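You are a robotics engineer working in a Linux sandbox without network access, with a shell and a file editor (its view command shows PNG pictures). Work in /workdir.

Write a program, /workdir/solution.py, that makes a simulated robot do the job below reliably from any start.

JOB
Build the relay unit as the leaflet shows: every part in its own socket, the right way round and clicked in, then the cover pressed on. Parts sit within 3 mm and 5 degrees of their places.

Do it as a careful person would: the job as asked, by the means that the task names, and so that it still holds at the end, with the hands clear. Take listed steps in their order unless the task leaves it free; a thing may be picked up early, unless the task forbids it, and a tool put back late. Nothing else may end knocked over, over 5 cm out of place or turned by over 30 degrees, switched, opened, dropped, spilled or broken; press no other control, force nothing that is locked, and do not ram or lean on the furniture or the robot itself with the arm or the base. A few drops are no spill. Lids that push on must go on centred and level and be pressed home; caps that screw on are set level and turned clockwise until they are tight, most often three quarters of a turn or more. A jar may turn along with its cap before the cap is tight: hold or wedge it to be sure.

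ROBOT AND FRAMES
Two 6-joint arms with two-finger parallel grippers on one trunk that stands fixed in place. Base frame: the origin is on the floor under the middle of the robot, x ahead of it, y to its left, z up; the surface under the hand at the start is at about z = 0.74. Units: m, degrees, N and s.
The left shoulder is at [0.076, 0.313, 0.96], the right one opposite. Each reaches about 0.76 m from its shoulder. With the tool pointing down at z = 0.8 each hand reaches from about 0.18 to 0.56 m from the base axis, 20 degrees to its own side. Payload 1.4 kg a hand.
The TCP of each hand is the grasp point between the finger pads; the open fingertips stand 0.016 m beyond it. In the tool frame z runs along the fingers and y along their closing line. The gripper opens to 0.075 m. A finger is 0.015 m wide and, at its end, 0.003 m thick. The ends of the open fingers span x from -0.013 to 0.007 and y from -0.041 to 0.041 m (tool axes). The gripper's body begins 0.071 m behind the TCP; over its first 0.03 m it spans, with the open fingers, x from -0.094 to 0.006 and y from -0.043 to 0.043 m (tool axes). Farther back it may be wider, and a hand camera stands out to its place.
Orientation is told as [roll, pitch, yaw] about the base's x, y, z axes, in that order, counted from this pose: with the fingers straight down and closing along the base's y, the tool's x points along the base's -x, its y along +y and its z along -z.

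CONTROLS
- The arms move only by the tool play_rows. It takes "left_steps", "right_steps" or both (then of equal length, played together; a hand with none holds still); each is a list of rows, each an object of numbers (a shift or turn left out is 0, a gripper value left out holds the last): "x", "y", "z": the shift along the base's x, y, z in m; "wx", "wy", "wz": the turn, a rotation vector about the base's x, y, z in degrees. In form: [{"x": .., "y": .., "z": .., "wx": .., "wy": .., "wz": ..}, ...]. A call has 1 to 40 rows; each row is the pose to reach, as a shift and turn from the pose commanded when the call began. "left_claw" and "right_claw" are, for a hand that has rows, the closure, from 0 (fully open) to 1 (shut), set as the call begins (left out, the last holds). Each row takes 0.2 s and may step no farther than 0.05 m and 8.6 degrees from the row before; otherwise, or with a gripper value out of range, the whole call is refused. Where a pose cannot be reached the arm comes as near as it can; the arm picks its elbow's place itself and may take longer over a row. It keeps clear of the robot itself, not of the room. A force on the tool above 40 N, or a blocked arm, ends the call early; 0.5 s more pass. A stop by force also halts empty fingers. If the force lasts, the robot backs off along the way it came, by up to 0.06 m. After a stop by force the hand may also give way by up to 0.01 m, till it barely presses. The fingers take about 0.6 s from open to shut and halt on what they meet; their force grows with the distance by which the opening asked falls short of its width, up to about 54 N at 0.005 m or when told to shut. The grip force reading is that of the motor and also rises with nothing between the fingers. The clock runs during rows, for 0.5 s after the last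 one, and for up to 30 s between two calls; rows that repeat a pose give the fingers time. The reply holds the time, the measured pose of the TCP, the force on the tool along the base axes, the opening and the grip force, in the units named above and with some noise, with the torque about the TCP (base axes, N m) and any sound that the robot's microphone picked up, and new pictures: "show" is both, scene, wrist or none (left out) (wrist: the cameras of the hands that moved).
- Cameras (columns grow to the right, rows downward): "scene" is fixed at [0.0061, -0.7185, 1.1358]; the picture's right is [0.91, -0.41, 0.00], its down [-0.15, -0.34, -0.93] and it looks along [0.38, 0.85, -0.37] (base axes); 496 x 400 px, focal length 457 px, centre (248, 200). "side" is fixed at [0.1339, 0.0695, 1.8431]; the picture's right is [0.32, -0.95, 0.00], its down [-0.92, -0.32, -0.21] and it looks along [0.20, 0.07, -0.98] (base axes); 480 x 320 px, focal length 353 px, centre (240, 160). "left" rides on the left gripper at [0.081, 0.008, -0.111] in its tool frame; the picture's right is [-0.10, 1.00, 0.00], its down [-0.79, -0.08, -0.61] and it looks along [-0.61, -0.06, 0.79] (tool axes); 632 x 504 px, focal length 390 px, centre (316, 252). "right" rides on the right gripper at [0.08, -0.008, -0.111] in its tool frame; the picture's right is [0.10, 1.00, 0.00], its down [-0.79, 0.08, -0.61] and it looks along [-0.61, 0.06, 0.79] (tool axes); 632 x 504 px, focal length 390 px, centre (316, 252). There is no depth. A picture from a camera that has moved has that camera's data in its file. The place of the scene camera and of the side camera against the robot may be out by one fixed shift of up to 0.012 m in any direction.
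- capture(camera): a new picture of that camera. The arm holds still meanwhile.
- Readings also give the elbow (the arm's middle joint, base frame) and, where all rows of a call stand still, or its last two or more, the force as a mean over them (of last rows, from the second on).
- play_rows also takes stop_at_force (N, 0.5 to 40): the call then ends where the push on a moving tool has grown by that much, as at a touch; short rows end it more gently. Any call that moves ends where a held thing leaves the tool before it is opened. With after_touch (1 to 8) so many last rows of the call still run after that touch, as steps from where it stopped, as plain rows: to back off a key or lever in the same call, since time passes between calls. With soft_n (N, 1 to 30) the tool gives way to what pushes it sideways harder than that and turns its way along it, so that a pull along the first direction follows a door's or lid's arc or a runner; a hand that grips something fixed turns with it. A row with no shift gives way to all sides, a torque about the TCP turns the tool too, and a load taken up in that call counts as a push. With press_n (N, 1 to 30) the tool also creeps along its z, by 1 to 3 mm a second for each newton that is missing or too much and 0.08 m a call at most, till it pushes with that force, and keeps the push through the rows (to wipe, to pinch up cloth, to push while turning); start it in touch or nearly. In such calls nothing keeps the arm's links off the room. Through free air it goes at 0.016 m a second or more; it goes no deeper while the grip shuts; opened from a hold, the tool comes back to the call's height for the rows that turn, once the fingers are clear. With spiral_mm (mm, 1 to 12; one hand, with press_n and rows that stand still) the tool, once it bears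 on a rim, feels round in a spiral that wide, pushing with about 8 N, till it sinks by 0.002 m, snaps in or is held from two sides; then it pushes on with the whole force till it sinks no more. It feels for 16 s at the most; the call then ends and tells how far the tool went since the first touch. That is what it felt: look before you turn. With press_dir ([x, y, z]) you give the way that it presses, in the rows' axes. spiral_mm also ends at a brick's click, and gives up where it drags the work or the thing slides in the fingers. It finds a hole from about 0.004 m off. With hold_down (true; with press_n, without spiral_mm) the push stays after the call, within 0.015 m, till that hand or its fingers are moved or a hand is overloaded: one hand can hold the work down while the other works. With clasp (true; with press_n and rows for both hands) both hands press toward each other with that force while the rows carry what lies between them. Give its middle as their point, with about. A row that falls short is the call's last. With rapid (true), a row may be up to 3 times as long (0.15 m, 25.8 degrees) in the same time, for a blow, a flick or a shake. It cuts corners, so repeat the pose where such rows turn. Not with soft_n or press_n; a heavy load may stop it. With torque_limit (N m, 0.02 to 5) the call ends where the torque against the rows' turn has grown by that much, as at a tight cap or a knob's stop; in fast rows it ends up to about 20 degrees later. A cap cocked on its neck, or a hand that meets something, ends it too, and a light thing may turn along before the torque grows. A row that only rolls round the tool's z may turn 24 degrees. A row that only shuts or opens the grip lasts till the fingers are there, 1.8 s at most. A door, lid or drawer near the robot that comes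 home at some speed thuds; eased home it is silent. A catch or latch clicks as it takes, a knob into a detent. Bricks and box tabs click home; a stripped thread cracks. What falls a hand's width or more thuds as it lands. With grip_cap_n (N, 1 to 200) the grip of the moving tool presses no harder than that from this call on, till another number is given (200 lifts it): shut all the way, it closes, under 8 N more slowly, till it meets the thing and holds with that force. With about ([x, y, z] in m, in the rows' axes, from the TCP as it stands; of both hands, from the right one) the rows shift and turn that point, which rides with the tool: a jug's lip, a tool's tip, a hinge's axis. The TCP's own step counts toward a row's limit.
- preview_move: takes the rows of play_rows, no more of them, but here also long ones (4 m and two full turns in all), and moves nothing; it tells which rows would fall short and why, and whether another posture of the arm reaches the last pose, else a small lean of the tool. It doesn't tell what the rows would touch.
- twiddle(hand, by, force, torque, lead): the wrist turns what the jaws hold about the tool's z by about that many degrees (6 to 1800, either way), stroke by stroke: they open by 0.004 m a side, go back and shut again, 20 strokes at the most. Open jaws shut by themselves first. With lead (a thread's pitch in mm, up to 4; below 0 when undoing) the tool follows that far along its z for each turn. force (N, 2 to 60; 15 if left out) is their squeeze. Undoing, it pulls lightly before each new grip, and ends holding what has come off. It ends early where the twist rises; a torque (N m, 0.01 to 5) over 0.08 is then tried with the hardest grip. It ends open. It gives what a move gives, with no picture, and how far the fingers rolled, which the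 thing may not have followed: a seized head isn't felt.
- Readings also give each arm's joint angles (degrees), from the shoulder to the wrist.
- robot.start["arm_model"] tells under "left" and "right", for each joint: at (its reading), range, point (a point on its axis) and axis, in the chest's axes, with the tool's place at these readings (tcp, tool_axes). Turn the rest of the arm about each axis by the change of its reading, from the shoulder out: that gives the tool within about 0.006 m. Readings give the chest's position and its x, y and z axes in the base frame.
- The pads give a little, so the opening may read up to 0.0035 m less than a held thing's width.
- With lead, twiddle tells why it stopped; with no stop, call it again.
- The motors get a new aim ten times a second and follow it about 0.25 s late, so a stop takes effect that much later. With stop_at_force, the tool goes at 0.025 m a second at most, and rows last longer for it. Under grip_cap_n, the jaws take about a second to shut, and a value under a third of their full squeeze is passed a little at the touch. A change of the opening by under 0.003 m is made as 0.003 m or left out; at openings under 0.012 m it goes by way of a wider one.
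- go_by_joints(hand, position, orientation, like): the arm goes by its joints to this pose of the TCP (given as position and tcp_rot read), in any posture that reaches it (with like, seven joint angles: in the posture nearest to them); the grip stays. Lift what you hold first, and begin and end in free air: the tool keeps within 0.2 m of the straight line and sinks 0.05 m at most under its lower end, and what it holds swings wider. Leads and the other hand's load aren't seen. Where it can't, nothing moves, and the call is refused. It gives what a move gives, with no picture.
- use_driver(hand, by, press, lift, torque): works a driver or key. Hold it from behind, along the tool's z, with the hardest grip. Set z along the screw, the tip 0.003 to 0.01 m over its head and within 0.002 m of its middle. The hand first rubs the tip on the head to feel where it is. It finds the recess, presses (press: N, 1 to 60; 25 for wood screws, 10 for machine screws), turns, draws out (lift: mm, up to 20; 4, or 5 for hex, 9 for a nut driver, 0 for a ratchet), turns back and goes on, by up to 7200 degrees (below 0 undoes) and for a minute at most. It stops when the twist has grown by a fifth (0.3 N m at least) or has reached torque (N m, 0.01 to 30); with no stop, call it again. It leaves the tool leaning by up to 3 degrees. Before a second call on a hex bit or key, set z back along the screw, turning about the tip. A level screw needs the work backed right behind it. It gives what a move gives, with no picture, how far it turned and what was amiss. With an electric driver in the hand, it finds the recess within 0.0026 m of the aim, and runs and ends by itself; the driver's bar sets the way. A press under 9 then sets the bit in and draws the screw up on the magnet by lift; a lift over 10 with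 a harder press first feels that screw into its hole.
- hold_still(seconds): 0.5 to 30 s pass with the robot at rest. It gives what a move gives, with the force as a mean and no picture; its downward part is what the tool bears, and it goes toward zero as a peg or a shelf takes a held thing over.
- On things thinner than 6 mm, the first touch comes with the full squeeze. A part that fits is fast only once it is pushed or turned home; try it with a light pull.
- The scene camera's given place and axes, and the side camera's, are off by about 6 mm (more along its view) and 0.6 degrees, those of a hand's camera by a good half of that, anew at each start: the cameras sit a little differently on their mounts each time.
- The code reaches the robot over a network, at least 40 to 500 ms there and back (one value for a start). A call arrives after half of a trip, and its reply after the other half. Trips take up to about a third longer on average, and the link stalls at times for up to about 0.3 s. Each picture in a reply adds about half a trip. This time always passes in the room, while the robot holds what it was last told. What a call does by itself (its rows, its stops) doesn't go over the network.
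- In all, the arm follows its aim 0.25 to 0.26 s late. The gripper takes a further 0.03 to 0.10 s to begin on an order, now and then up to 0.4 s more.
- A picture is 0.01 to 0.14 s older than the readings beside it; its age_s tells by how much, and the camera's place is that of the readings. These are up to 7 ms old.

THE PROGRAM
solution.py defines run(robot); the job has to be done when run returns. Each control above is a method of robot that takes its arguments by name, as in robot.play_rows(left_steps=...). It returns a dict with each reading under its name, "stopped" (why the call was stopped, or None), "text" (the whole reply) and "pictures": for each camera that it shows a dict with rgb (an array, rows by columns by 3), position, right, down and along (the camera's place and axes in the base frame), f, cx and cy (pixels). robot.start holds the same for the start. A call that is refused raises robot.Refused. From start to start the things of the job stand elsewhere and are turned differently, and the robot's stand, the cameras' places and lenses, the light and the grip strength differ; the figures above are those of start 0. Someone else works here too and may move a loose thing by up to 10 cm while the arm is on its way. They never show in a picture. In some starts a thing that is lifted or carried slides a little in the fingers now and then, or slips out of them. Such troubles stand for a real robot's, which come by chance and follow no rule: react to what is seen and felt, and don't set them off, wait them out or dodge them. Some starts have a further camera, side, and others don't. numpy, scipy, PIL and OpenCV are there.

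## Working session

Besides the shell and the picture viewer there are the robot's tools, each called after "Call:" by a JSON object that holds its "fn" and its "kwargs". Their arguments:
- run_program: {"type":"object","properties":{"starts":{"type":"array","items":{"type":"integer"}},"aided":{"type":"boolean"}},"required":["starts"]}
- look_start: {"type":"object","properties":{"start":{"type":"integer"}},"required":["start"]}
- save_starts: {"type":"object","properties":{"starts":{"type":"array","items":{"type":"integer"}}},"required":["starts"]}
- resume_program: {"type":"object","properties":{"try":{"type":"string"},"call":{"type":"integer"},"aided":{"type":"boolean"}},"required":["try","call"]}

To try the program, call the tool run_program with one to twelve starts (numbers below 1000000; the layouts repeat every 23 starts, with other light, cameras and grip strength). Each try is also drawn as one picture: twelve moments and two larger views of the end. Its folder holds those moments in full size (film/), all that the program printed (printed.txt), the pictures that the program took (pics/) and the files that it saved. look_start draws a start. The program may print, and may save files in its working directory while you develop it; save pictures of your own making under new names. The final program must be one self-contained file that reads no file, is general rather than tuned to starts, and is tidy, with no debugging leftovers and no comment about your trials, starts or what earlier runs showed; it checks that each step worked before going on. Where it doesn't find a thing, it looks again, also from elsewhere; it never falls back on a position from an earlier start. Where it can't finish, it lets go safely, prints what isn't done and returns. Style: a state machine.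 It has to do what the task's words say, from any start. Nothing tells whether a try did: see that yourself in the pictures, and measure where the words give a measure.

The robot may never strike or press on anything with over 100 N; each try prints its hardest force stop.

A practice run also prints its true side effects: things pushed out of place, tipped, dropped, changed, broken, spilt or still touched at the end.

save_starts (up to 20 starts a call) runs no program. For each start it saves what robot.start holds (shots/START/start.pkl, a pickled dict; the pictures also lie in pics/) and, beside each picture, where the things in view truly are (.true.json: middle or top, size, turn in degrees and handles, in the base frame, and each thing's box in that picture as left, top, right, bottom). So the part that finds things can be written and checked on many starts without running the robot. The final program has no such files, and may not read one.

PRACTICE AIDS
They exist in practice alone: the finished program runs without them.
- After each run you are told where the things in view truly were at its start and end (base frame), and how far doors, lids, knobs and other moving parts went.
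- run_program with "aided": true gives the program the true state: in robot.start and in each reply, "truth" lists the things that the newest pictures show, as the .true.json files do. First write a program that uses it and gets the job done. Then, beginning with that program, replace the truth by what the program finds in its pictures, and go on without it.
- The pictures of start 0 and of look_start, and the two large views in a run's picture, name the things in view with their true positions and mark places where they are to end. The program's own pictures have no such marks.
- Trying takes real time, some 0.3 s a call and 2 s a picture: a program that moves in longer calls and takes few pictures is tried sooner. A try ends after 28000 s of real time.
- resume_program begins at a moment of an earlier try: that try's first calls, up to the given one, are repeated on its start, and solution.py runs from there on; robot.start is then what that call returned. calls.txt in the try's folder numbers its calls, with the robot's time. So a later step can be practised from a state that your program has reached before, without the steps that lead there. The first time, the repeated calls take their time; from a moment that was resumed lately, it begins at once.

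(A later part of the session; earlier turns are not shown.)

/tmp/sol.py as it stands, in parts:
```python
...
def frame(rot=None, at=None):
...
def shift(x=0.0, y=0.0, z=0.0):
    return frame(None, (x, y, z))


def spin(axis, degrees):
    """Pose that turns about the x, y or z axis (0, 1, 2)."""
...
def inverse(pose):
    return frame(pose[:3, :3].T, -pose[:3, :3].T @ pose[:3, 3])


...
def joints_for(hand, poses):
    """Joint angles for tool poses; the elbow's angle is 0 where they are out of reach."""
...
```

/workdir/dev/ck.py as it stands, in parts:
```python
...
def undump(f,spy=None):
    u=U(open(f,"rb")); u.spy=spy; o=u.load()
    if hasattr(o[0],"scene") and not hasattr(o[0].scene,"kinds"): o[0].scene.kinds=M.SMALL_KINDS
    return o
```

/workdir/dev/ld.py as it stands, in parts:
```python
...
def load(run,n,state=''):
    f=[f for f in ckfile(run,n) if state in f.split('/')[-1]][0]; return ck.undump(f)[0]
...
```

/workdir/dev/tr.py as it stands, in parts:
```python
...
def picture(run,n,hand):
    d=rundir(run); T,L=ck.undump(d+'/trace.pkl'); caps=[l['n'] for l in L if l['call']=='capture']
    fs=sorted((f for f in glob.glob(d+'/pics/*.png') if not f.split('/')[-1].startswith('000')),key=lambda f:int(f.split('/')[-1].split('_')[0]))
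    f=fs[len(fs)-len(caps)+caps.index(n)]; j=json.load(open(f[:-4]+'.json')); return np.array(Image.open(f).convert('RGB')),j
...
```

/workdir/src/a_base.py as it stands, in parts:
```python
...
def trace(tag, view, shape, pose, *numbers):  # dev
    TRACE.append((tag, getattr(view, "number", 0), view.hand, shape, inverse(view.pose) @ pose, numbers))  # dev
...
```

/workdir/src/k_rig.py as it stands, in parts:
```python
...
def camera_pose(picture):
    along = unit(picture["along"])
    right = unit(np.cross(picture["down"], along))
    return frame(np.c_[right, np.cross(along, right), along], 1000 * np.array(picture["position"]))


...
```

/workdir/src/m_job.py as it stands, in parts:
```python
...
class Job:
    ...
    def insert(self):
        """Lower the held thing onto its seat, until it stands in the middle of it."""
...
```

View /workdir/view/a.png

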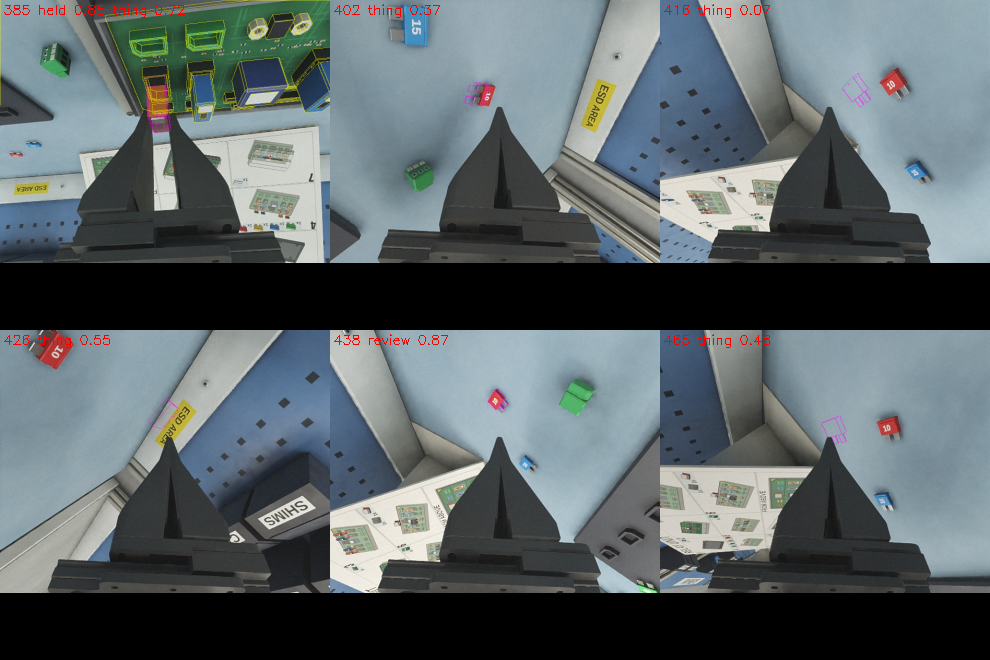

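```bash
cd /workdir; cat src/e_arm.py; cat dev/devrun.py | head -70
```

```text
from d_fit import *

# ----------------------------------------------------------------------------- the arms

LOW_LIMIT = np.array([-148.0, -88.0, 2.0, -88.0, -88.0, -118.0])
HIGH_LIMIT = np.array([148.0, 118.0, 175.0, 88.0, 88.0, 118.0])
JOINT_AXES = ((2, 1), (1, 1), (1, 1), (1, 1), (0, -1), (2, 1))
JOINT_PLACES = ((60, 300, 960), (20, 0, 0), (0, 0, 264), (-60, 0, 245), (0, 0, 74), (0, 0, 0))
TOOL_PLACE = np.array([44.0, 0.0, 166.3])
LINK_MASSES = ((1, (0, 0, 132), 1.2), (2, (-50, 0, 125), 1.0), (3, (0, 0, 60), 0.45), (4, (0, 0, 10), 0.4),
               (5, (0, 0, 70), 0.7))
JOINT_STIFFNESS = np.array([80.0, 80.0, 80.0, 10.0, 10.0, 10.0])
STEP_UNITS = np.r_[np.ones(3), np.full(3, math.pi / 180)]


def shoulder(hand):
    return np.array(JOINT_PLACES[0], float) * (1, SIDE[hand], 1)


def spins(axis, degrees):
    """spin for an array of angles."""
    c, s = np.cos(np.radians(degrees)), np.sin(np.radians(degrees))
    i, j = (axis + 1) % 3, (axis + 2) % 3
    poses = np.tile(np.eye(4), np.shape(degrees) + (1, 1))
    poses[..., i, i], poses[..., i, j], poses[..., j, i], poses[..., j, j] = c, -s, s, c
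    return poses


def links(hand, joints):
    """Poses of the six links and of the tool, for one set of joint angles or an array of them."""
    poses, pose = [], np.eye(4)
    for number, ((axis, sign), place) in enumerate(zip(JOINT_AXES, JOINT_PLACES)):
        pose = pose @ shift(*(place if number else shoulder(hand))) @ spins(axis, sign * joints[..., number])
        poses.append(pose)
    return poses + [pose @ shift(*TOOL_PLACE)]


def joints_for(hand, poses):
    """Joint angles for tool poses; the elbow's angle is 0 where they are out of reach."""
    rot = poses[..., :3, :3]
    wrist = poses[..., :3, 3] - rot @ TOOL_PLACE - shoulder(hand)
    pan = np.degrees(np.arctan2(wrist[..., 1], wrist[..., 0]))
    local = spins(2, -pan)[..., :3, :3] @ rot
    sway = np.degrees(np.arcsin(np.clip(local[..., 1, 2], -1, 1)))
    pitch = (np.degrees(np.arctan2(local[..., 0, 2], local[..., 2, 2])) + 45) % 360 - 45
    rest = (spins(0, sway) @ spins(1, -pitch))[..., :3, :3] @ local
    roll = np.degrees(np.arctan2(rest[..., 1, 0], rest[..., 0, 0]))
    out = np.hypot(wrist[..., 0], wrist[..., 1]) - 20 - 74 * np.sin(np.radians(pitch))
    up = wrist[..., 2] - 74 * np.cos(np.radians(pitch))
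    upper, fore = 264.0, math.hypot(60, 245)
    cosine = (out ** 2 + up ** 2 - upper ** 2 - fore ** 2) / (2 * upper * fore)
    bend = np.arccos(np.clip(cosine, -1, 1))
    lift = np.degrees(np.arctan2(out, up) - np.arctan2(fore * np.sin(bend), upper + fore * np.cos(bend)))
    elbow = np.degrees(bend + math.atan2(60, 245))
    return np.stack([pan, lift, np.where(cosine < 1, elbow, 0), pitch - lift - elbow, sway, roll], -1)


def jacobian(chain):
    """Step of the tool for one degree of each joint."""
    axes = np.array([sign * link[:3, axis] for link, (axis, sign) in zip(chain, JOINT_AXES)])
    levers = chain[-1][:3, 3] - np.array([link[:3, 3] for link in chain[:6]])
    rot = chain[-1][:3, :3]
    return np.c_[np.cross(axes, levers) @ rot, axes @ rot].T * (math.pi / 180)


def gravity_torques(chain):
    """Torque of the links' weight about each joint, in N m."""
    axes = np.array([sign * link[:3, axis] for link, (axis, sign) in zip(chain, JOINT_AXES)])
    points = np.array([link[:3, 3] for link in chain[:6]])
    torques = np.zeros(6)
    for number, place, mass in LINK_MASSES:
        levers = carry(chain[number], place) - points[:number + 1]
        torques[:number + 1] += (levers[:, 0] * axes[:number + 1, 1] - levers[:, 1] * axes[:number + 1, 0]) * mass * 0.00981
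    return torques


class Calibration:
    """How the tools' true poses differ from their readings, learnt from sightings of things that stand still.

    Each arm has an offset and a give under gravity in every joint, and small errors at its foot and at its tool.
    """

    SPREAD = np.r_[1.5, 1.0, 1.0, 2.5, 2.0, 3.0, 0.01, 0.1, 0.3, 0.5, 0.6, 0.1,
                   2.0, 2.0, 1.5, 0.4, 0.5, 0.2, 1.0, 0.5, 1.5, 0.3, 0.3, 0.3]
    USUAL_GIVE = np.array([0.0, 0.03, 0.1, 0.45, 0.5, 0.0])
    USUAL_LEAN = np.array([0.0, 0.0, 0.0, 0.0, -0.8, 0.0])
    ON_TABLE = np.array([30.0, 30.0, 1.0, 0.1, 0.1, 10.0])
    NOISE = np.linalg.inv(stiffness(0.5, 0.12))

    def __init__(self):
        self.errors = {hand: np.zeros(24) for hand in SIDE}
        self.marks, self.guesses, self.sightings = {}, {}, []

    def joint_errors(self, hand, torques):
        return self.errors[hand][:6] + (self.USUAL_GIVE + self.errors[hand][6:12]) * torques

    def foot_error(self, hand):
        foot = shift(*shoulder(hand))
        return nudge(foot, (self.USUAL_LEAN + self.errors[hand][12:18]) * STEP_UNITS) @ inverse(foot)

    def true_pose(self, hand, joints):
        tool = links(hand, joints + self.joint_errors(hand, gravity_torques(links(hand, joints))))[-1]
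        return nudge(self.foot_error(hand) @ tool, self.errors[hand][18:] * STEP_UNITS)

    def reading_for(self, hand, pose):
        """The reading at which the tool truly has this pose."""
        plain = inverse(self.foot_error(hand)) @ nudge(pose, -self.errors[hand][18:] * STEP_UNITS)
        joints = joints_for(hand, plain)
        if joints[2] == 0:
            return plain
        return links(hand, joints - self.joint_errors(hand, gravity_torques(links(hand, joints))))[-1]

    def slopes(self, hand, joints):
        """Step of the true tool by each of the arm's errors."""
        chain = links(hand, joints)
        moves = jacobian(chain)
        foot = step_map(shift(*-shoulder(hand)) @ chain[-1]) * STEP_UNITS
        return np.c_[moves, moves * gravity_torques(chain), foot, np.diag(STEP_UNITS)]

    def add_mark(self, name, pose):
        """Name a thing that stands level on the table."""
        self.marks[name] = self.guesses[name] = shift(pose[0, 3], pose[1, 3], TABLE) @ spin(2, heading(pose))

    def sight(self, name, view, fit):
        """Note where a view showed a mark."""
        weight = np.linalg.inv(4 * np.linalg.inv(fit.info + stiffness(50, 30)) + self.NOISE)
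        self.sightings.append((name, view.hand, view.joints, inverse(view.tool) @ fit.pose, weight,
                               self.slopes(view.hand, view.joints)))

    def has_seen(self, name, view):
        return any(name == sighting[0] and view.joints is sighting[2] for sighting in self.sightings)

    def solve(self, rounds=3):
        hands, names = list(SIDE), list(self.marks)
        spread = np.concatenate([self.SPREAD] * 2 + [self.ON_TABLE * STEP_UNITS] * len(names))
        for number in range(rounds):
            now = np.concatenate([self.errors[hand] for hand in hands]
                                 + [step_to(self.guesses[name], self.marks[name]) for name in names])
            normal, push = np.diag(1 / spread ** 2), -now / spread ** 2
            for name, hand, joints, seen, weight, slopes in self.sightings:
                miss = step_to(self.marks[name], self.true_pose(hand, joints) @ seen)
                rows, first, mark = np.zeros((6, len(now))), 24 * hands.index(hand), 48 + 6 * names.index(name)
                rows[:, first:first + 24], rows[:, mark:mark + 6] = step_map(seen) @ slopes, -np.eye(6)
                weight = weight / (1 + (miss @ weight @ miss) / 30 * (number > 0))
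                normal += rows.T @ weight @ rows
                push -= rows.T @ weight @ miss
            change = np.linalg.solve(normal, push)
            for i, hand in enumerate(hands):
                self.errors[hand] = self.errors[hand] + change[24 * i:24 * i + 24]
            for i, name in enumerate(names):
                self.marks[name] = nudge(self.marks[name], change[48 + 6 * i:54 + 6 * i])
"dev runner with checkpoints"
import sys; sys.path.insert(0,'/workdir/src'); sys.path.insert(0,'/workdir/dev')
from m_job import *
import ck,time,traceback,a_base,collections
np.set_printoptions(precision=1,suppress=True,linewidth=170)
def run(robot,resume=None,until=None,hook=None,patient=True,limit=2500):
    spy=ck.Spy(robot); t0=time.time(); troubles=[]
    if resume:
        job,name,spy.n=ck.undump(resume,spy); state=getattr(job,name)
    else: job=Job(spy); state=job.survey
    def log(*a): print(*a,file=open('log.txt','a'))
    try:
        if hook: state=hook(job) or state
        while state and spy.n<limit and job.patience>-20:
            ck.dump((job,state.__name__,spy.n),f'ck/{spy.n}_{state.__name__}.pkl')
            if until and until(job,state.__name__): break
            spy.tag=state.__name__; job.patience-=1
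            log(f'[{spy.n}] {time.time()-t0:.0f}s',state.__name__,job.step.kind.name if job.steps else '')
            try: state=state()
            except (Trouble,ValueError) as trouble:
                log('TROUBLE',spy.n,spy.tag,trouble); troubles.append(spy.n)
                if isinstance(trouble,ValueError): log(traceback.format_exc())
                if not patient or len(troubles)>25: break
                state=job.recover
    except Exception: log(traceback.format_exc()); print(traceback.format_exc()[-300:])
    finally:
        ck.dump((a_base.TRACE,spy.log),'trace.pkl'); print('calls',spy.n,'troubles',len(troubles),'left',len(job.steps),'%.0fs'%(time.time()-t0))
```

```bash
cd /workdir; cat src/i_reach.py
```

```text
from h_scene import *

# ----------------------------------------------------------------------------- room to move

TIP = np.array([1.4, 0.0, 16.0])
BODY = [box(104, 116, -93, -59, -42), box(64, 64, -190, -93, -44), box(50, 56, -143, -93, 88), box(90, 26, -136, -112, 25)]
# Balls that stand for the limbs: number of the link, place in it, radius.
LIMBS = ([(1, (0, 0, z), 48) for z in (140, 200, 264)] + [(2, (-55, 0, z), 42) for z in (50, 110, 170)]
         + [(3, (0, 0, 0), 45), (4, (0, 0, 0), 42), (6, (-42, 0, -85), 70), (6, (88, 0, -118), 38)])
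LIMB_RADII = np.array([radius for _, _, radius in LIMBS], float)
FOREARM = slice(3, 8)


def gripper_cloud():
    """Points on the gripper, the play that each needs, and the side of the finger that carries it (0: none)."""
    rows = []
    for z in (16, 13, 9.5, 5.5, 1, -4, -10, -17, -25, -35, -47):
        front, back, inner, outer = (np.interp(-z, -FINGER[:, 0], column) for column in FINGER.T[1:])
        for x in np.linspace(back, front, min(6, math.ceil((front - back) / 4) + 1)):
            rows += [(x, side * y, z, 0.03 * (16 - z), side) for side in (-1, 1) for y in (inner, outer)]
    rows += [(*point, 3, 0) for solid in BODY for point in solid.skin(45)]
    rows = np.array(rows, np.float32)
    return rows[:, :3], rows[:, 3], rows[:, 4]


CLOUD, CLOUD_PLAY, CLOUD_SIDE = gripper_cloud()


def carry_all(poses, points):
    """carry for an array of poses."""
    poses = poses.astype(np.float32)
    return points.astype(np.float32) @ poses[:, :3, :3].transpose(0, 2, 1) + poses[:, None, :3, 3]


def inverses(poses):
    out = np.tile(np.eye(4), (len(poses), 1, 1))
    out[:, :3, :3] = poses[:, :3, :3].transpose(0, 2, 1)
    out[:, :3, 3:] = -out[:, :3, :3] @ poses[:, :3, 3:]
    return out


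def moved(poses, offsets):
    out = poses.copy()
    out[..., :3, 3] += offsets
    return out


def gripper_points(poses, openings):
    spread = np.multiply.outer(np.broadcast_to(openings, len(poses)) / 2, CLOUD_SIDE).astype(np.float32)
    return carry_all(poses, CLOUD) + spread[..., None] * poses[:, None, :3, 1].astype(np.float32)


def gripper_distance(points, openings):
    """A lower bound of the distance from the gripper, for sets of points in its frame."""
    x, y, z = np.ascontiguousarray(np.moveaxis(points, -1, 0))
    y, depth = np.abs(y), 16 - z
    across = y - np.reshape(openings, (-1, 1)).astype(np.float32) / 2
    back, outer = np.minimum(-3.2 - 0.89 * depth, 36.3 - 1.65 * depth), np.maximum(2.1 + 0.175 * depth, 0.42 * depth - 4.8)
    least = functools.reduce(np.maximum, (-depth, depth - 78, x - 8, (back - x) * 0.76, -across, across - outer))
    for solid in BODY:
        (left, _, low), (right, side, high) = solid.low.tolist(), solid.high.tolist()
        least = np.minimum(least, functools.reduce(np.maximum, (left - x, x - right, y - side, low - z, z - high)))
    return least


def limb_points(hand, joints):
    chain = links(hand, joints)
    return np.stack([chain[link][..., :3, :] @ (*place, 1) for link, place, _ in LIMBS], -2)


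def strain(joints, care=1.0):
    """Cost of postures: none in the middle of the joints' ranges, infinite near their ends and with a straight elbow."""
    margins = np.minimum(joints - LOW_LIMIT, HIGH_LIMIT - joints)
    possible = (margins.min(-1) > 3 * care) & (joints[..., 2] > 20 + 12 * care)
    margins[..., 2] = np.minimum(margins[..., 2], (joints[..., 2] - 26) * 0.55)
    margins[..., 4] = (margins[..., 4] - 6) * 0.6
    return np.where(possible, (np.maximum(20 - margins, 0) ** 2).sum(-1) / 100, np.inf)


def tight(room, least, care=1.0):
    """Cost of having little room."""
    return np.where(room >= least * care, (1.3 * least / np.maximum(room, least / 3)) ** 2, np.inf)


class Arm:
    """One arm: its readings, the pose that it aims at, its camera's mount and what it holds."""

    def __init__(self, name, calibration):
        self.name, self.calibration = name, calibration
        self.reading = self.aim = self.mount = None
        self.opening, self.shut, self.force, self.gain = OPEN, False, np.zeros(3), np.ones(3)
        self.held = self.grasp = None

    @property
    def tool(self):
        return self.calibration.true_pose(self.name, joints_for(self.name, self.reading))

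    @property
    def home(self):
        return shift(280, SIDE[self.name] * 430, TABLE + 210) @ spin(2, SIDE[self.name] * 30) @ spin(1, 180)

    def joints(self, poses):
        return joints_for(self.name, inverse(self.calibration.foot_error(self.name)) @ poses)

    def poses(self, joints):
        return self.calibration.foot_error(self.name) @ links(self.name, joints)[-1]

    def angles(self, poses):
        """The joint angles as the motors count them."""
        return self.joints(poses) - self.calibration.errors[self.name][:6]

    def strain(self, poses, care=1.0):
        return strain(self.angles(poses), care)

    def within_reach(self, pose):
        """The pose, tipped about the fingertips as little as it takes to keep the joints off their ends."""
        x, y, _ = pose[:3, 3] - shoulder(self.name)
        foot = shift(*carry(pose, TIP)) @ spin(2, math.degrees(math.atan2(y, x)))
        poses = foot @ spins(1, np.array(sorted(range(-24, 25, 2), key=abs))) @ inverse(foot) @ pose
        angles = self.angles(poses)
        margins = np.minimum(angles - LOW_LIMIT, HIGH_LIMIT - angles)[:, 2:4] - (14, 3)
        return poses[np.minimum(margins.min(1), 0).argmax()]

    def softness(self, poses):
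        """How many mm the arm gives for each newton that pushes up on the fingertips."""
        chain, tips = links(self.name, self.joints(poses)), poses[:, :3, :3] @ TIP + poses[:, :3, 3]
        levers = [np.cross(link[:, :3, axis], tips - link[:, :3, 3])[:, 2] for link, (axis, _) in zip(chain, JOINT_AXES)]
        return (1 / JOINT_STIFFNESS) @ np.square(levers) / 1000

    def room(self, poses, openings, solids, far=15.0):
        """How far the gripper and the limbs stay from solids at each pose."""
        limbs = limb_points(self.name, self.joints(poses))[:, FOREARM]
        return np.minimum(clearance(gripper_points(poses, openings), CLOUD_PLAY, solids, far),
                          clearance(limbs, LIMB_RADII[FOREARM], solids, far))

    def load_room(self, poses, solids, far=15.0):
        """The same for the thing that is held."""
        if self.held is None:
            return np.full(len(poses), far)
        return clearance(carry_all(poses @ inverse(self.grasp.pose), self.held.kind.skin), 0.0, solids, far)

    def room_to(self, other, poses):
        """How far it stays from the other arm."""
        points = gripper_points(inverse(other.tool) @ poses, self.opening)
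        grippers = (gripper_distance(points, other.opening) - CLOUD_PLAY).min(1)
        return np.minimum(grippers, limb_room(self, poses, other, other.tool[None]))

    def courses(self, start, goal):
        """Ways by the joints from one pose to another, raised more and more, as functions of the share done."""
        first, last = self.joints(start), self.joints(goal)

        def course(lift, back, shares):
            poses = self.poses(first + shares[:, None] * (last - first))
            inward = unit((shoulder(self.name) - poses[:, :3, 3]) * (1, 1, 0))
            rise = lift * np.sin(math.pi / 2 * np.minimum(1, 4 * np.minimum(shares, 1 - shares)))
            return moved(poses, rise[:, None] * (UP + back * inward))

        return [functools.partial(course, 0, 0)] + [
            functools.partial(course, lift, back) for lift in (30, 70, 120) for back in (0, 0.5, 1.2)]

    def way(self, start, goal, groups, other, wanted):
        """Poses along a way that keeps the wanted room to each group of solids, except near its ends; or None."""
        shares = np.linspace(0, 1, 61)
        for course in self.courses(start, goal):
            poses = course(shares)
            room = np.array([np.minimum(self.room(poses, self.opening, solids, 30), self.load_room(poses, solids, 30))
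                             for solids in groups] + [self.room_to(other, poses)])
            gone, left = (np.linalg.norm(poses[:, :3, 3] - pose[:3, 3], axis=1) for pose in (start, goal))
            first, last = np.minimum(room[:, :1], wanted) - 1.5, np.minimum(room[:, -1:], wanted) - 1.5
            needed = np.minimum(wanted, np.minimum(first + gone * wanted / 150, last + left * wanted / 150))
            joints = self.angles(poses)
            low, high = np.min([LOW_LIMIT + 3, *joints[[0, -1]]], 0), np.max([HIGH_LIMIT - 3, *joints[[0, -1]]], 0)
            if (room >= needed).all() and (joints > low - 1).all() and (joints < high + 1).all() and joints[:, 2].min() > 9:
                steps = np.array([apart(a, b) for a, b in zip(poses, poses[1:])]) / (34, 6.5)
                effort = np.r_[0, np.cumsum(np.maximum(steps.max(1), np.abs(np.diff(joints, axis=0)).max(1) / 9) + 1e-6)]
                marks = np.linspace(0, effort[-1], math.ceil(effort[-1]) + 1)[1:]
                return list(course(np.interp(marks, effort, shares)))
        return None

    def viewpoints(self, point, distance, solids, earlier):
        """Tool poses from which the camera sees a point beyond the fingers, and their costs.

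        Views from the earlier camera places cost more.
        """
        x, y, _ = point - shoulder(self.name)
        grid = np.array(list(itertools.product(range(-60, 61, 20), range(-30, 41, 10), range(-90, 91, 30), (1, 1.25, 1.6))))
        turns = spins(2, grid[:, 0]) @ spins(1, 180 - grid[:, 1]) @ spins(2, grid[:, 0] + grid[:, 2])
        turns = spin(2, math.degrees(math.atan2(y, x))) @ turns
        camera = inverse(self.mount)
        ray = camera[:3, :3] @ unit((0, -0.31, 1))
        sight = turns[:, :3, :3] @ ray
        eyes = point - sight * distance * grid[:, 3:]
        poses = moved(turns, eyes - turns[:, :3, :3] @ camera[:3, 3])
        costs = self.strain(poses) + 5 * (grid[:, 3] - 1) + 12 * (sight[:, 2] + 0.88) ** 2 + (grid[:, 2] / 150) ** 2
        for eye in earlier:
            costs += 5 * np.exp(-(np.linalg.norm(sight - unit(point - eye), axis=1) / 0.45) ** 2)
        good = np.nonzero(np.isfinite(costs))[0]
        lines = point - sight[good, None] * np.linspace(12, 150, 30)[:, None]
        blocked = clearance(lines, 0.0, [solid for solid in solids if solid.distance(point[None])[0] > 3], 8.0) < 2
        return poses[good], costs[good] + 4 * blocked + tight(self.room(poses[good], self.opening, solids, 30), 14)


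def limb_room(arm, poses, other, other_poses):
    """How far the limbs of two arms stay from each other and from the other gripper."""
    own, theirs = limb_points(arm.name, arm.joints(poses)), limb_points(other.name, other.joints(other_poses))
    gaps = np.linalg.norm(own[:, :, None] - theirs[:, None], axis=3) - LIMB_RADII - LIMB_RADII[:, None]
    gaps[:, -2:, -2:] = np.inf
    return gaps.min((1, 2))
```

```bash
cd /workdir; cat dev/ck.py; cat dev/lg.py; cat runs/035_start9/calls.txt | sed -n 400,403p | cut -c1-400
```

```text
"dev: call logging and checkpoints"
import sys; sys.path.insert(0,'/workdir/src')
import pickle,io,os,time,glob,numpy as np
import c_models as M, b_shape as B
KINDS={k.name:k for k in [M.NEST,M.LEFT_TRAY,M.RIGHT_TRAY,M.REST,M.LEAFLET,M.BOARD,M.COVER]+M.SMALL_KINDS}
class Spy:
    def __init__(s,robot): s.r=robot; s.start=robot.start; s.Refused=robot.Refused; s.n=0; s.log=[]; s.tag=''; s.last=robot.start; s.spent=0
    def __getattr__(s,name):
        def call(**kw):
            t=time.time(); r=getattr(s.r,name)(**kw); s.n+=1; s.spent+=time.time()-t
            d={k:v for k,v in r.items() if k!='pictures'}; d.update(n=s.n,call=name,kw={k:(v[-1],len(v)) if k.endswith('steps') else v for k,v in kw.items()},tag=s.tag); s.log.append(d)
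            if name!='capture': s.last=r
            return r
        return call
    def extra(s,r=None):
        return [l for l in (r or s.last)['text'].split('\n') if l and not l.startswith(('clock','left_','right_','chest','left joints','right joints'))]
class P(pickle.Pickler):
    def persistent_id(s,o):
        if isinstance(o,M.Kind) and o.name in KINDS: return ('kind',o.name)
        if isinstance(o,Spy): return ('spy',)
        if isinstance(o,B.Shape):
            if o is M.PALM: return ('palm',)
            for k in KINDS.values():
                if k.shape is o: return ('shape',k.name)
class U(pickle.Unpickler):
    def persistent_load(s,i): return {'kind':lambda:KINDS[i[1]],'spy':lambda:s.spy,'palm':lambda:M.PALM,'shape':lambda:KINDS[i[1]].shape}[i[0]]()
def dump(o,f):
    os.makedirs(os.path.dirname(f) or '.',exist_ok=True)
    with open(f,'wb') as h: P(h).dump(o)
def undump(f,spy=None):
    u=U(open(f,"rb")); u.spy=spy; o=u.load()
    if hasattr(o[0],"scene") and not hasattr(o[0].scene,"kinds"): o[0].scene.kinds=M.SMALL_KINDS
    return o
"lg.py RUN a b : calls"
import sys,glob; sys.path.insert(0,'/workdir/dev'); import ck, numpy as np
T,L=ck.undump(sorted(glob.glob(f"/workdir/runs/{sys.argv[1]}*"))[0]+'/trace.pkl')
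for l in L:
    if int(sys.argv[2])<=l['n']<=int(sys.argv[3]) and l['call']!='capture':
        h=[k for k in l['kw'] if k.endswith('steps')][0][:-6]; row,n=l['kw'][h+'_steps']
        print(l['n'],l['tag'],h[0],n,np.round([row[k]*1000 for k in 'xyz'],1),l['kw'].get(h+'_claw',''),np.round(np.array(l[h+'_position'])*1000,1),l[h+'_tcp_rot'],l[h+'_contact_force'],l[h+'_opening'],
          [x[:160] for x in l['text'].split('\n') if x and not x.startswith(('clock','left_','right_','chest','left joints','right joints'))],{k:l[k] for k in l if 'sound' in k or 'hear' in k} or '')
400 732.5 s play_rows
401 734.3 s play_rows
402 734.4 s capture
403 735.9 s play_rows
```

```bash
cd /workdir; cat > /tmp/j.py <<'E'
import sys,glob; sys.path.insert(0,'/workdir/dev'); import ck
from m_job import *
np.set_printoptions(precision=1,suppress=True,linewidth=200)
T,L=ck.undump('/workdir/runs/035_start9/trace.pkl')
for l in L:
    if 388<=l['n']<=466 and l['call']!='capture':
        roll,pitch,yaw=l['right_tcp_rot']; rd=shift(*1000*np.array(l['right_position']))@spin(2,yaw)@spin(1,pitch)@spin(0,roll)@spin(1,180)
        print(l['n'],l['tag'],np.array(l['right_joint angles']),joints_for('right',rd),l['right_contact_force'],l['kw'].get('right_steps',(0,0))[1])
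job,name,n=ck.undump(glob.glob('/workdir/runs/035_start9/ck/398_drag.pkl')[0]); print(job.scene.calibration.errors['right'])
E
python /tmp/j.py
```

```text
388 release [-32.6   7.2   0.  104.3  74.6  89.9  -1.5] [-32.6   7.2 104.3  74.6   0.   -1.5] [1.3, -0.3, -0.5] 0
389 release [-32.6   7.2   0.  104.3  74.6  89.9  -1.5] [-32.6   7.2 104.3  74.6   0.   -1.5] [0.7, -0.5, 0.6] 0
390 inspect [-32.6   7.2   0.  104.3  74.6  89.9  -1.5] [-32.6   7.2 104.3  74.6   0.   -1.5] [1.0, 0.4, 0.1] 0
391 inspect [  4.7  65.9   0.   55.3  24.1  93.2 -87.5] [  4.7  65.9  55.2  24.2  -3.2 -87.5] [-2.6, -0.4, 0.4] 21
393 inspect [-4.5 65.6  0.  49.6 30.2 87.6 60. ] [-4.5 65.7 49.5 30.2  2.4 60. ] [-12.6, 2.7, 0.2] 24
394 inspect [-6.  67.7  0.  50.6 27.  86.5 84.3] [-6.  67.7 50.7 27.   3.5 84.3] [-2.2, 0.3, 1.2] 5
396 inspect [ -2.3  65.6   0.   48.9  32.1  77.6 -68.3] [ -2.3  65.7  48.9  32.1  12.4 -68.3] [2.6, 0.1, 0.6] 24
397 inspect [ -1.7  66.9   0.   50.8  28.9  76.6 -87.2] [ -1.7  66.9  50.8  28.9  13.4 -87.2] [-0.6, 0.0, -0.2] 4
399 drag [ -1.8  67.3   0.   49.9  29.7  76.4 -87.3] [ -1.8  67.3  50.1  29.5  13.6 -87.2] [-0.7, 0.0, 1.3] 1
400 drag [-2.5 77.5  0.  33.  30.9 92.  62.8] [-2.5 77.6 33.  30.8 -1.9 62.7] [-8.9, 0.0, 0.2] 24
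401 drag [-2.6 83.   0.  30.  27.5 95.4 94. ] [-2.6 83.2 29.6 27.8 -5.5 94. ] [-2.8, 0.1, 0.8] 6
403 recover [-2.6 84.3  0.  28.7 28.6 95.5 94. ] [-2.6 84.4 28.5 28.8 -5.5 94. ] [6.6, -0.1, -1.6] 4
404 recover [-2.5 80.7  0.  29.7 31.6 95.4 93.9] [-2.5 80.4 30.3 31.2 -5.4 93.9] [13.6, -0.8, -3.3] 6
405 inspect [  3.2  64.4   0.   46.4  34.8  93.4 -55.9] [  3.1  64.4  46.3  34.8  -3.4 -55.9] [-13.6, -1.8, -0.9] 24
406 inspect [  4.4  66.    0.   55.3  24.   92.9 -87. ] [  4.4  66.   55.3  24.1  -2.9 -87.1] [-4.7, -0.8, 0.2] 6
408 inspect [-4.4 65.9  0.  48.7 30.7 87.6 60. ] [-4.4 65.9 48.7 30.8  2.4 60.1] [-7.6, 1.7, 1.7] 24
409 inspect [-6.  68.   0.  49.7 27.7 86.4 84.1] [-6.  68.1 49.6 27.8  3.6 84.1] [4.3, -0.7, -0.4] 5
411 inspect [ -2.3  65.4   0.   49.5  31.   77.7 -68.3] [ -2.3  65.4  49.5  31.   12.2 -68.3] [-1.6, 0.3, -1.0] 24
412 inspect [ -1.6  67.2   0.   50.6  28.8  76.9 -87.1] [ -1.6  67.2  50.5  28.9  13.1 -87.2] [-13.4, 0.3, 1.4] 4
414 drag [ -1.6  67.2   0.   50.6  28.8  76.8 -87.1] [ -1.7  67.2  50.6  28.8  13.1 -87.2] [-1.6, -0.5, 0.2] 1
415 drag [ -0.1  82.2   0.   36.1  16.8  74.6 -83.5] [ -0.   82.2  36.1  16.8  15.4 -83.4] [9.2, 1.0, -1.5] 3
417 recover [ -0.1  81.9   0.   37.6  15.7  74.6 -83.5] [ -0.1  81.9  37.7  15.7  15.4 -83.5] [0.5, 0.0, -0.2] 4
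418 recover [  0.   78.2   0.   38.2  18.8  74.6 -83.5] [ -0.   78.2  38.3  18.7  15.4 -83.5] [0.3, 1.1, -0.5] 7
419 inspect [  4.6  66.    0.   55.9  23.9  92.9 -87.1] [  4.6  66.   55.8  24.   -2.9 -87.1] [-12.4, -2.2, 0.8] 5
421 inspect [-1.9 58.   0.  54.6 33.5 89.2 61.1] [-1.9 58.  54.6 33.5  0.8 61.2] [3.1, 0.0, -0.1] 24
422 inspect [-3.3 57.8  0.  57.2 30.8 88.1 85.8] [-3.3 57.8 57.  30.9  1.9 85.8] [-0.1, 0.1, 0.6] 5
424 drag [-3.3 57.8  0.  57.2 30.8 88.1 85.8] [-3.3 57.8 57.  30.9  1.9 85.8] [-0.9, 0.4, 1.5] 1
425 drag [-4.  88.   0.  25.2 20.2 95.6 62.9] [-4.  87.8 25.6 20.  -5.6 62.9] [11.1, -0.3, -3.0] 6
427 drag [-4.  84.9  0.  28.6 13.  95.6 62.7] [-4.  84.8 28.8 12.9 -5.5 62.7] [2.4, 0.0, 0.6] 3
428 recover [-4.  85.1  0.  28.6 13.3 95.6 62.7] [-4.  85.1 28.6 13.3 -5.6 62.7] [3.2, 0.2, 0.9] 4
429 recover [-4.  82.1  0.  29.6 18.2 95.6 62.8] [-4.  82.2 29.5 18.2 -5.6 62.8] [-1.0, 0.0, -0.9] 6
430 inspect [  4.1  65.6   0.   53.1  26.   93.5 -81.3] [  4.1  65.6  53.1  25.9  -3.5 -81.3] [-9.3, -1.2, 0.2] 24
431 inspect [  4.4  66.5   0.   55.   23.6  93.3 -87. ] [  4.4  66.5  54.8  23.8  -3.3 -87. ] [-9.9, -1.4, 1.2] 2
433 inspect [-4.4 65.2  0.  50.3 29.9 87.7 59.7] [-4.3 65.2 50.2 30.   2.2 59.7] [-4.7, 0.3, -0.4] 24
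434 inspect [-5.9 66.9  0.  52.3 26.1 86.7 84.1] [-5.9 66.9 52.2 26.2  3.3 84. ] [-1.4, 0.1, 0.5] 5
436 inspect [ -2.1  65.1   0.   49.6  31.4  78.3 -67.9] [ -2.1  65.1  49.6  31.5  11.6 -67.9] [-1.1, -0.2, 0.9] 24
437 inspect [ -1.6  66.9   0.   50.8  28.8  76.9 -87.3] [ -1.6  66.8  50.8  28.8  13.1 -87.3] [3.4, -0.1, 1.3] 4
439 drag [ -1.7  66.9   0.   50.8  28.9  76.9 -87.3] [ -1.7  67.   50.6  29.   13.1 -87.3] [-1.1, -1.0, 0.9] 1
440 drag [-1.1 77.2  0.  37.2 20.  95.8 62.2] [-1.1 77.2 37.2 20.  -5.8 62.2] [-7.1, -0.8, 0.9] 24
441 drag [-1.1 82.   0.  35.6 15.5 97.4 74.1] [-1.1 81.8 35.9 15.3 -7.4 74.1] [3.1, 0.3, 1.0] 3
443 drag [-0.9 91.9  0.  23.5 21.  97.5 74.9] [-0.9 92.  23.2 21.2 -7.5 74.9] [9.8, -1.0, -4.2] 7
444 drag [-1.1 87.7  0.  25.7 18.2 97.6 74.6] [-1.1 87.6 25.8 18.  -7.6 74.5] [9.0, 0.3, -3.1] 9
445 drag [-0.9 89.3  0.  25.7 17.9 97.7 74.7] [-0.9 89.2 25.9 17.8 -7.7 74.7] [-0.6, 0.4, 0.9] 7
446 drag [ -8.2  67.8   0.   65.9 -11.1  83.   70.8] [ -8.3  67.8  66.  -11.2   7.1  70.8] [-5.2, 4.6, 10.3] 20
447 drag [-11.8  67.5   0.   72.   -4.1  83.7  67.1] [-11.8  67.5  72.   -4.1   6.2  67. ] [-7.9, 5.9, 5.0] 7
448 drag [-11.8  67.5   0.   72.2  -4.9  83.9  67.2] [-11.8  67.5  72.3  -5.    6.1  67.2] [1.9, -0.6, -0.9] 6
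449 drag [-11.6  62.8   0.   73.2  -1.8  83.9  67.6] [-11.7  62.8  73.4  -1.9   6.1  67.6] [1.5, 0.8, -0.7] 6
450 inspect [-13.1  62.9   0.   66.9  15.2  85.2  83.1] [-13.1  62.9  66.9  15.2   4.8  83.2] [-8.9, 1.3, 2.2] 5
452 search [ -3.1  57.1   0.   59.9  37.2  91.3 -63. ] [ -3.1  57.1  59.8  37.3  -1.3 -63. ] [-6.5, 0.0, -0.6] 24
453 search [ -1.6  57.3   0.   61.5  36.2  92.  -87.2] [ -1.6  57.3  61.5  36.2  -2.  -87.2] [0.4, -0.7, -0.1] 5
455 inspect [  4.6  65.6   0.   56.5  23.4  93.3 -87.4] [  4.6  65.7  56.4  23.4  -3.3 -87.4] [-2.9, -1.0, 0.1] 4
457 inspect [-4.3 65.9  0.  49.1 30.1 87.7 59.9] [-4.3 65.9 49.1 30.2  2.3 59.8] [-13.7, 1.5, 0.4] 24
458 inspect [-5.8 67.8  0.  50.5 26.7 86.7 84.4] [-5.8 67.8 50.5 26.7  3.4 84.4] [-0.9, 1.0, -0.2] 5
460 inspect [ -2.   65.8   0.   49.2  31.4  78.2 -67.8] [ -2.   65.8  49.3  31.4  11.8 -67.8] [-14.8, 0.4, 0.4] 24
461 inspect [ -1.6  67.5   0.   50.   29.5  76.9 -87.1] [ -1.6  67.5  50.   29.5  13.  -87.1] [-0.6, -0.3, 0.3] 4
463 drag [ -1.6  67.5   0.   50.   29.5  76.9 -87.1] [ -1.6  67.5  50.   29.5  13.  -87.1] [-0.4, -0.7, 0.6] 1
464 drag [  -3.2   84.     0.    31.4   28.2   66.1 -104.5] [  -3.2   84.2   31.    28.4   23.9 -104.5] [3.1, -0.3, -0.2] 5
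466 recover [  -3.2   83.8    0.    31.2   27.5   66.  -104.5] [  -3.2   83.8   31.1   27.6   24.  -104.5] [6.1, -0.5, -0.9] 4
[ 2.3  0.  -0.5 -5.2 -0.2  1.1  0.  -0.  -0.1  0.3 -0.  -0.  -0.7  1.6 -0.3  0.2  0.5  0.  -0.2 -0.1  0.2 -0.1  0.   0. ]
```

```bash
cd /workdir; cat > /tmp/j.py <<'E'
import sys,glob,json; sys.path.insert(0,'/workdir/dev'); import ck
from m_job import *
import tr
np.set_printoptions(precision=1,suppress=True,linewidth=200)
T,L=ck.undump('/workdir/runs/035_start9/trace.pkl')
for l in L:
    if 412<=l['n']<=417 or 440<=l['n']<=449:
        print(l['n'],l['call'],l.get('clock'),l.get('right_position'),l.get('right_joint angles'), {k:v for k,v in l['kw'].items() if k!='right_steps'}, [round(x,3) for x in l['kw'].get('right_steps',({},0))[0].values()])
        if l['call']=='capture': print('   ',[k for k in l], tr.picture('035_start9',l['n'],None)[1])
E
python /tmp/j.py | cut -c1-420; sed -n 411,418p runs/035_start9/calls.txt; sed -n 440,450p runs/035_start9/calls.txt
```

```text
412 play_rows 766.2 [0.7013, -0.3234, 0.7951] [-1.6, 67.2, 0.0, 50.6, 28.8, 76.9, -87.1] {} [0.012, 0.005, -0.012, -9.339, -3.736, 16.7]
413 capture None None None {'camera': 'right'} []
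    ['stopped', 'text', 'taken', 'truth', 'n', 'call', 'kw', 'tag'] {'position': [0.6517, -0.4262, 0.8706], 'right': [-0.8294, -0.0241, -0.5581], 'down': [-0.4405, 0.6427, 0.6269], 'along': [0.3436, 0.7657, -0.5437], 'f': 389.6, 'cx': 316.0, 'cy': 252.0, 'age_s': 0.051}
414 play_rows 768.5 [0.7015, -0.3235, 0.7952] [-1.6, 67.2, 0.0, 50.6, 28.8, 76.8, -87.1] {'right_claw': 1.0} [0.0, 0.0, 0.0, 0.0, 0.0, 0.0]
415 play_rows 769.7 [0.7555, -0.2986, 0.7542] [-0.1, 82.2, 0.0, 36.1, 16.8, 74.6, -83.5] {} [0.056, 0.025, -0.035, 3.823, -11.258, 0.109]
416 capture None None None {'camera': 'right'} []
    ['stopped', 'text', 'taken', 'truth', 'n', 'call', 'kw', 'tag'] {'position': [0.6946, -0.407, 0.8144], 'right': [-0.7088, 0.0158, -0.7052], 'down': [-0.5578, 0.5994, 0.5741], 'along': [0.4318, 0.8003, -0.416], 'f': 389.6, 'cx': 316.0, 'cy': 252.0, 'age_s': 0.048}
417 play_rows 771.4 [0.7536, -0.2989, 0.7501] [-0.1, 81.9, 0.0, 37.6, 15.7, 74.6, -83.5] {} [-0.001, -0.001, -0.002, 0.03, 0.214, -0.042]
440 play_rows 832.9 [0.7451, -0.2913, 0.7871] [-1.1, 77.2, 0.0, 37.2, 20.0, 95.8, 62.2] {} [0.045, 0.031, -0.008, 89.483, 3.19, -119.179]
441 play_rows 834.1 [0.7568, -0.2925, 0.7612] [-1.1, 82.0, 0.0, 35.6, 15.5, 97.4, 74.1] {} [0.01, -0.001, -0.029, 7.68, -2.542, -9.538]
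442 capture None None None {'camera': 'right'} []
    ['stopped', 'text', 'taken', 'truth', 'n', 'call', 'kw', 'tag'] {'position': [0.6644, -0.2027, 0.8069], 'right': [0.6769, 0.3516, 0.6468], 'down': [-0.3256, -0.645, 0.6914], 'along': [0.6602, -0.6785, -0.3221], 'f': 389.6, 'cx': 316.0, 'cy': 252.0, 'age_s': 0.031}
443 play_rows 836.3 [0.7513, -0.2906, 0.7153] [-0.9, 91.9, 0.0, 23.5, 21.0, 97.5, 74.9] {} [0.005, 0.001, -0.019, 0.172, 0.252, -0.161]
444 play_rows 838.8 [0.7681, -0.2931, 0.758] [-1.1, 87.7, 0.0, 25.7, 18.2, 97.6, 74.6] {} [0.008, -0.0, 0.021, -0.182, -2.322, 0.135]
445 play_rows 840.9 [0.7626, -0.2907, 0.7389] [-0.9, 89.3, 0.0, 25.7, 17.9, 97.7, 74.7] {} [-0.005, 0.002, -0.019, 0.143, 1.636, 0.123]
446 play_rows 845.5 [0.7339, -0.3355, 0.795] [-8.2, 67.8, 0.0, 65.9, -11.1, 83.0, 70.8] {} [-0.086, -0.087, -0.037, 1.181, 6.899, -0.021]
447 play_rows 847.5 [0.6801, -0.3701, 0.7341] [-11.8, 67.5, 0.0, 72.0, -4.1, 83.7, 67.1] {} [-0.013, -0.02, 0.001, 0.41, -0.176, -0.105]
448 play_rows 849.4 [0.6815, -0.3705, 0.7351] [-11.8, 67.5, 0.0, 72.2, -4.9, 83.9, 67.2] {} [0.018, 0.028, 0.034, 2.976, -5.297, 4.07]
449 play_rows 851.2 [0.6834, -0.3693, 0.7698] [-11.6, 62.8, 0.0, 73.2, -1.8, 83.9, 67.6] {} [0.002, -0.0, 0.036, -0.121, -0.662, -0.179]
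411 764.7 s play_rows
412 766.2 s play_rows
413 766.3 s capture
414 768.5 s play_rows
415 769.7 s play_rows
416 769.9 s capture
417 771.4 s play_rows
418 773.4 s play_rows
440 832.9 s play_rows
441 834.1 s play_rows
442 834.2 s capture
443 836.3 s play_rows
444 838.8 s play_rows
445 840.9 s play_rows
446 845.5 s play_rows
447 847.5 s play_rows
448 849.4 s play_rows
449 851.2 s play_rows
450 852.8 s play_rows
```

```bash
cd /workdir; cat > /tmp/j.py <<'E'
import sys,glob,json; sys.path.insert(0,'/workdir/dev'); import ck
from m_job import *
np.set_printoptions(precision=1,suppress=True,linewidth=200)
def rd(l,h):
    roll,pitch,yaw=l[h+'_tcp_rot']; return shift(*1000*np.array(l[h+'_position']))@spin(2,yaw)@spin(1,pitch)@spin(0,roll)@spin(1,180)
rows=[]
for s in (4,5,6,7,8,9,10,11):
    d=f'/workdir/runs/035_start{s}'
    T,L=ck.undump(d+'/trace.pkl'); caps=[l['n'] for l in L if l['call']=='capture']
    fs=sorted((f for f in glob.glob(d+'/pics/*.json') if not f.split('/')[-1].startswith('000') and 'true' not in f),key=lambda f:int(f.split('/')[-1].split('_')[0]))
    assert len(fs)==len(caps),(len(fs),len(caps))
    last=None; rel={'left':[],'right':[]}; items=[]
    for l in L:
        if l['call']=='capture':
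            j=json.load(open(fs[caps.index(l['n'])])); h=l['kw']['camera']
            m=inverse(camera_pose(j))@rd(last,h); rel[h].append(m); items.append((l['n'],l['tag'],h,camera_pose(j),rd(last,h),last))
        else: last=l
    nom={h:frame(np.median([m[:3,:3] for m in rel[h]],0),np.median([m[:3,3] for m in rel[h]],0)) for h in rel}
    for n,tag,h,cam,r,last in items:
        now=cam@nom[h]; e=np.linalg.norm(now[:3,3]-r[:3,3]); q=joints_for(h,r)
        nrows=[v[1] for k,v in last['kw'].items() if k.endswith('steps')][0]
        rows.append((e,s,n,tag,h,nrows,q,now[:3,3]-r[:3,3]))
E=np.array([r[0] for r in rows]); print(len(E),[(t,(E>t).sum()) for t in (.3,.5,1,2,4,8)])
for r in sorted(rows,key=lambda r:-r[0])[:25]: print('%.1f'%r[0],*r[1:])
E
python /tmp/j.py | cut -c1-200
```

```text
3352 [(0.3, np.int64(3130)), (0.5, np.int64(2542)), (1, np.int64(822)), (2, np.int64(68)), (4, np.int64(4)), (8, np.int64(0))]
7.5 9 426 drag right 6 [-4.  87.8 25.6 20.  -5.6 62.9] [-3.1 -0.4 -6.8]
7.1 9 514 drag right 5 [  -3.2   85.2   30.    29.3   24.  -104.6] [-4.1 -1.  -5.7]
6.7 9 469 inspect right 6 [  4.4  64.2  56.5  21.7  -3.2 -87.8] [-3.8 -0.5 -5.5]
6.2 9 497 drag right 5 [ -0.5  86.   30.1  17.4   8.3 -67.6] [-2.9 -0.1 -5.5]
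3.6 11 1174 insert right 3 [28.7 69.4 31.5 69.1 -6.1 28.2] [2.  1.  2.8]
3.4 9 558 drag right 24 [-6.9 85.9 28.4 17.6 13.1 58.6] [-1.9 -0.6 -2.7]
3.1 4 404 pick right 22 [ 10.6  63.4  52.1  42.7  22.3 -45.6] [ 1.1 -2.9 -0.4]
2.8 7 1308 search right 23 [11.2 61.5 52.1 24.8  3.  89.1] [-1.6  2.2 -0.8]
2.7 8 1085 hand_over right 8 [ 18.8  17.  146.9 -49.8  57.8  96.4] [-1.2 -1.2 -2. ]
2.6 9 81 set_down left 13 [-52.8  57.4  66.9  67.5   8.5  39.3] [-1.8 -1.9 -0.5]
2.5 11 1202 insert right 12 [ 30.   55.6  54.7  63.8  15.1 -57.1] [0.3 2.4 0.7]
2.5 9 392 inspect right 21 [  4.7  65.9  55.2  24.2  -3.2 -87.5] [-1.9 -1.6 -0.5]
2.5 9 479 inspect right 4 [ -1.7  67.2  50.5  29.4  13.4 -87.5] [-2.  -0.8 -1.2]
2.5 9 407 inspect right 6 [  4.4  66.   55.3  24.1  -2.9 -87.1] [-2.1 -0.3 -1.2]
2.4 8 1100 hand_over right 8 [ 22.6  21.8 144.2 -54.4  54.6  99.3] [-1.3 -0.6 -2. ]
2.4 9 501 inspect right 6 [  4.5  64.9  55.8  22.8  -2.7 -87.3] [-2.2 -0.5 -0.9]
2.4 8 1079 hand_over right 17 [ 13.   15.1 147.7 -43.7  62.7  91.4] [-1.3 -0.5 -1.9]
2.3 11 985 pick right 15 [54.2 46.5 79.6 39.9  2.8 -3. ] [-0.7  2.2  0.1]
2.3 8 1036 hand_over right 8 [ 19.   18.5 147.5 -57.2  55.6  85.7] [-1.  -0.9 -1.9]
2.3 9 527 inspect right 5 [ -1.7  66.9  50.5  29.1  13.3 -87.4] [-1.9 -0.6 -1.1]
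2.3 8 1091 hand_over right 7 [ 21.8  18.9 145.4 -51.1  55.6  98. ] [-1.3 -0.9 -1.6]
2.2 8 1002 hand_over right 8 [ 21.5  19.3 142.2 -44.9  55.2  92.8] [-1.2 -0.7 -1.8]
2.2 9 456 inspect right 4 [  4.6  65.7  56.4  23.4  -3.3 -87.4] [-2.  -0.2 -0.9]
2.2 9 438 inspect right 4 [ -1.6  66.8  50.8  28.8  13.1 -87.3] [-1.9 -0.6 -0.9]
2.2 8 1088 hand_over right 8 [ 18.5  15.9 147.2 -47.3  58.4  95.2] [-1.1 -0.5 -1.9]
```

```bash
cd /workdir; cat > solution.py <<'E'
import numpy as np, cv2
def run(robot):
    def cap():
        p=robot.capture(camera='right')['pictures']['right']; r=p['rgb'].astype(int)
        m=(r[...,0]>120)&(r[...,0]>2*r[...,1])&(r[...,0]>2*r[...,2]); ys,xs=np.nonzero(m)
        print(np.round(np.array(p['position'])*1000,1),np.round(p['along'],3),p['age_s'],round(np.median(xs)),round(np.median(ys)))
    for i in range(10): cap()
    for i in range(2):
        r=robot.hold_still(seconds=1.0); print(r['clock'],r['right_position'],r['right_joint angles'],r['right_contact_force']); cap(); cap()
E
```

```text
(no output)
```

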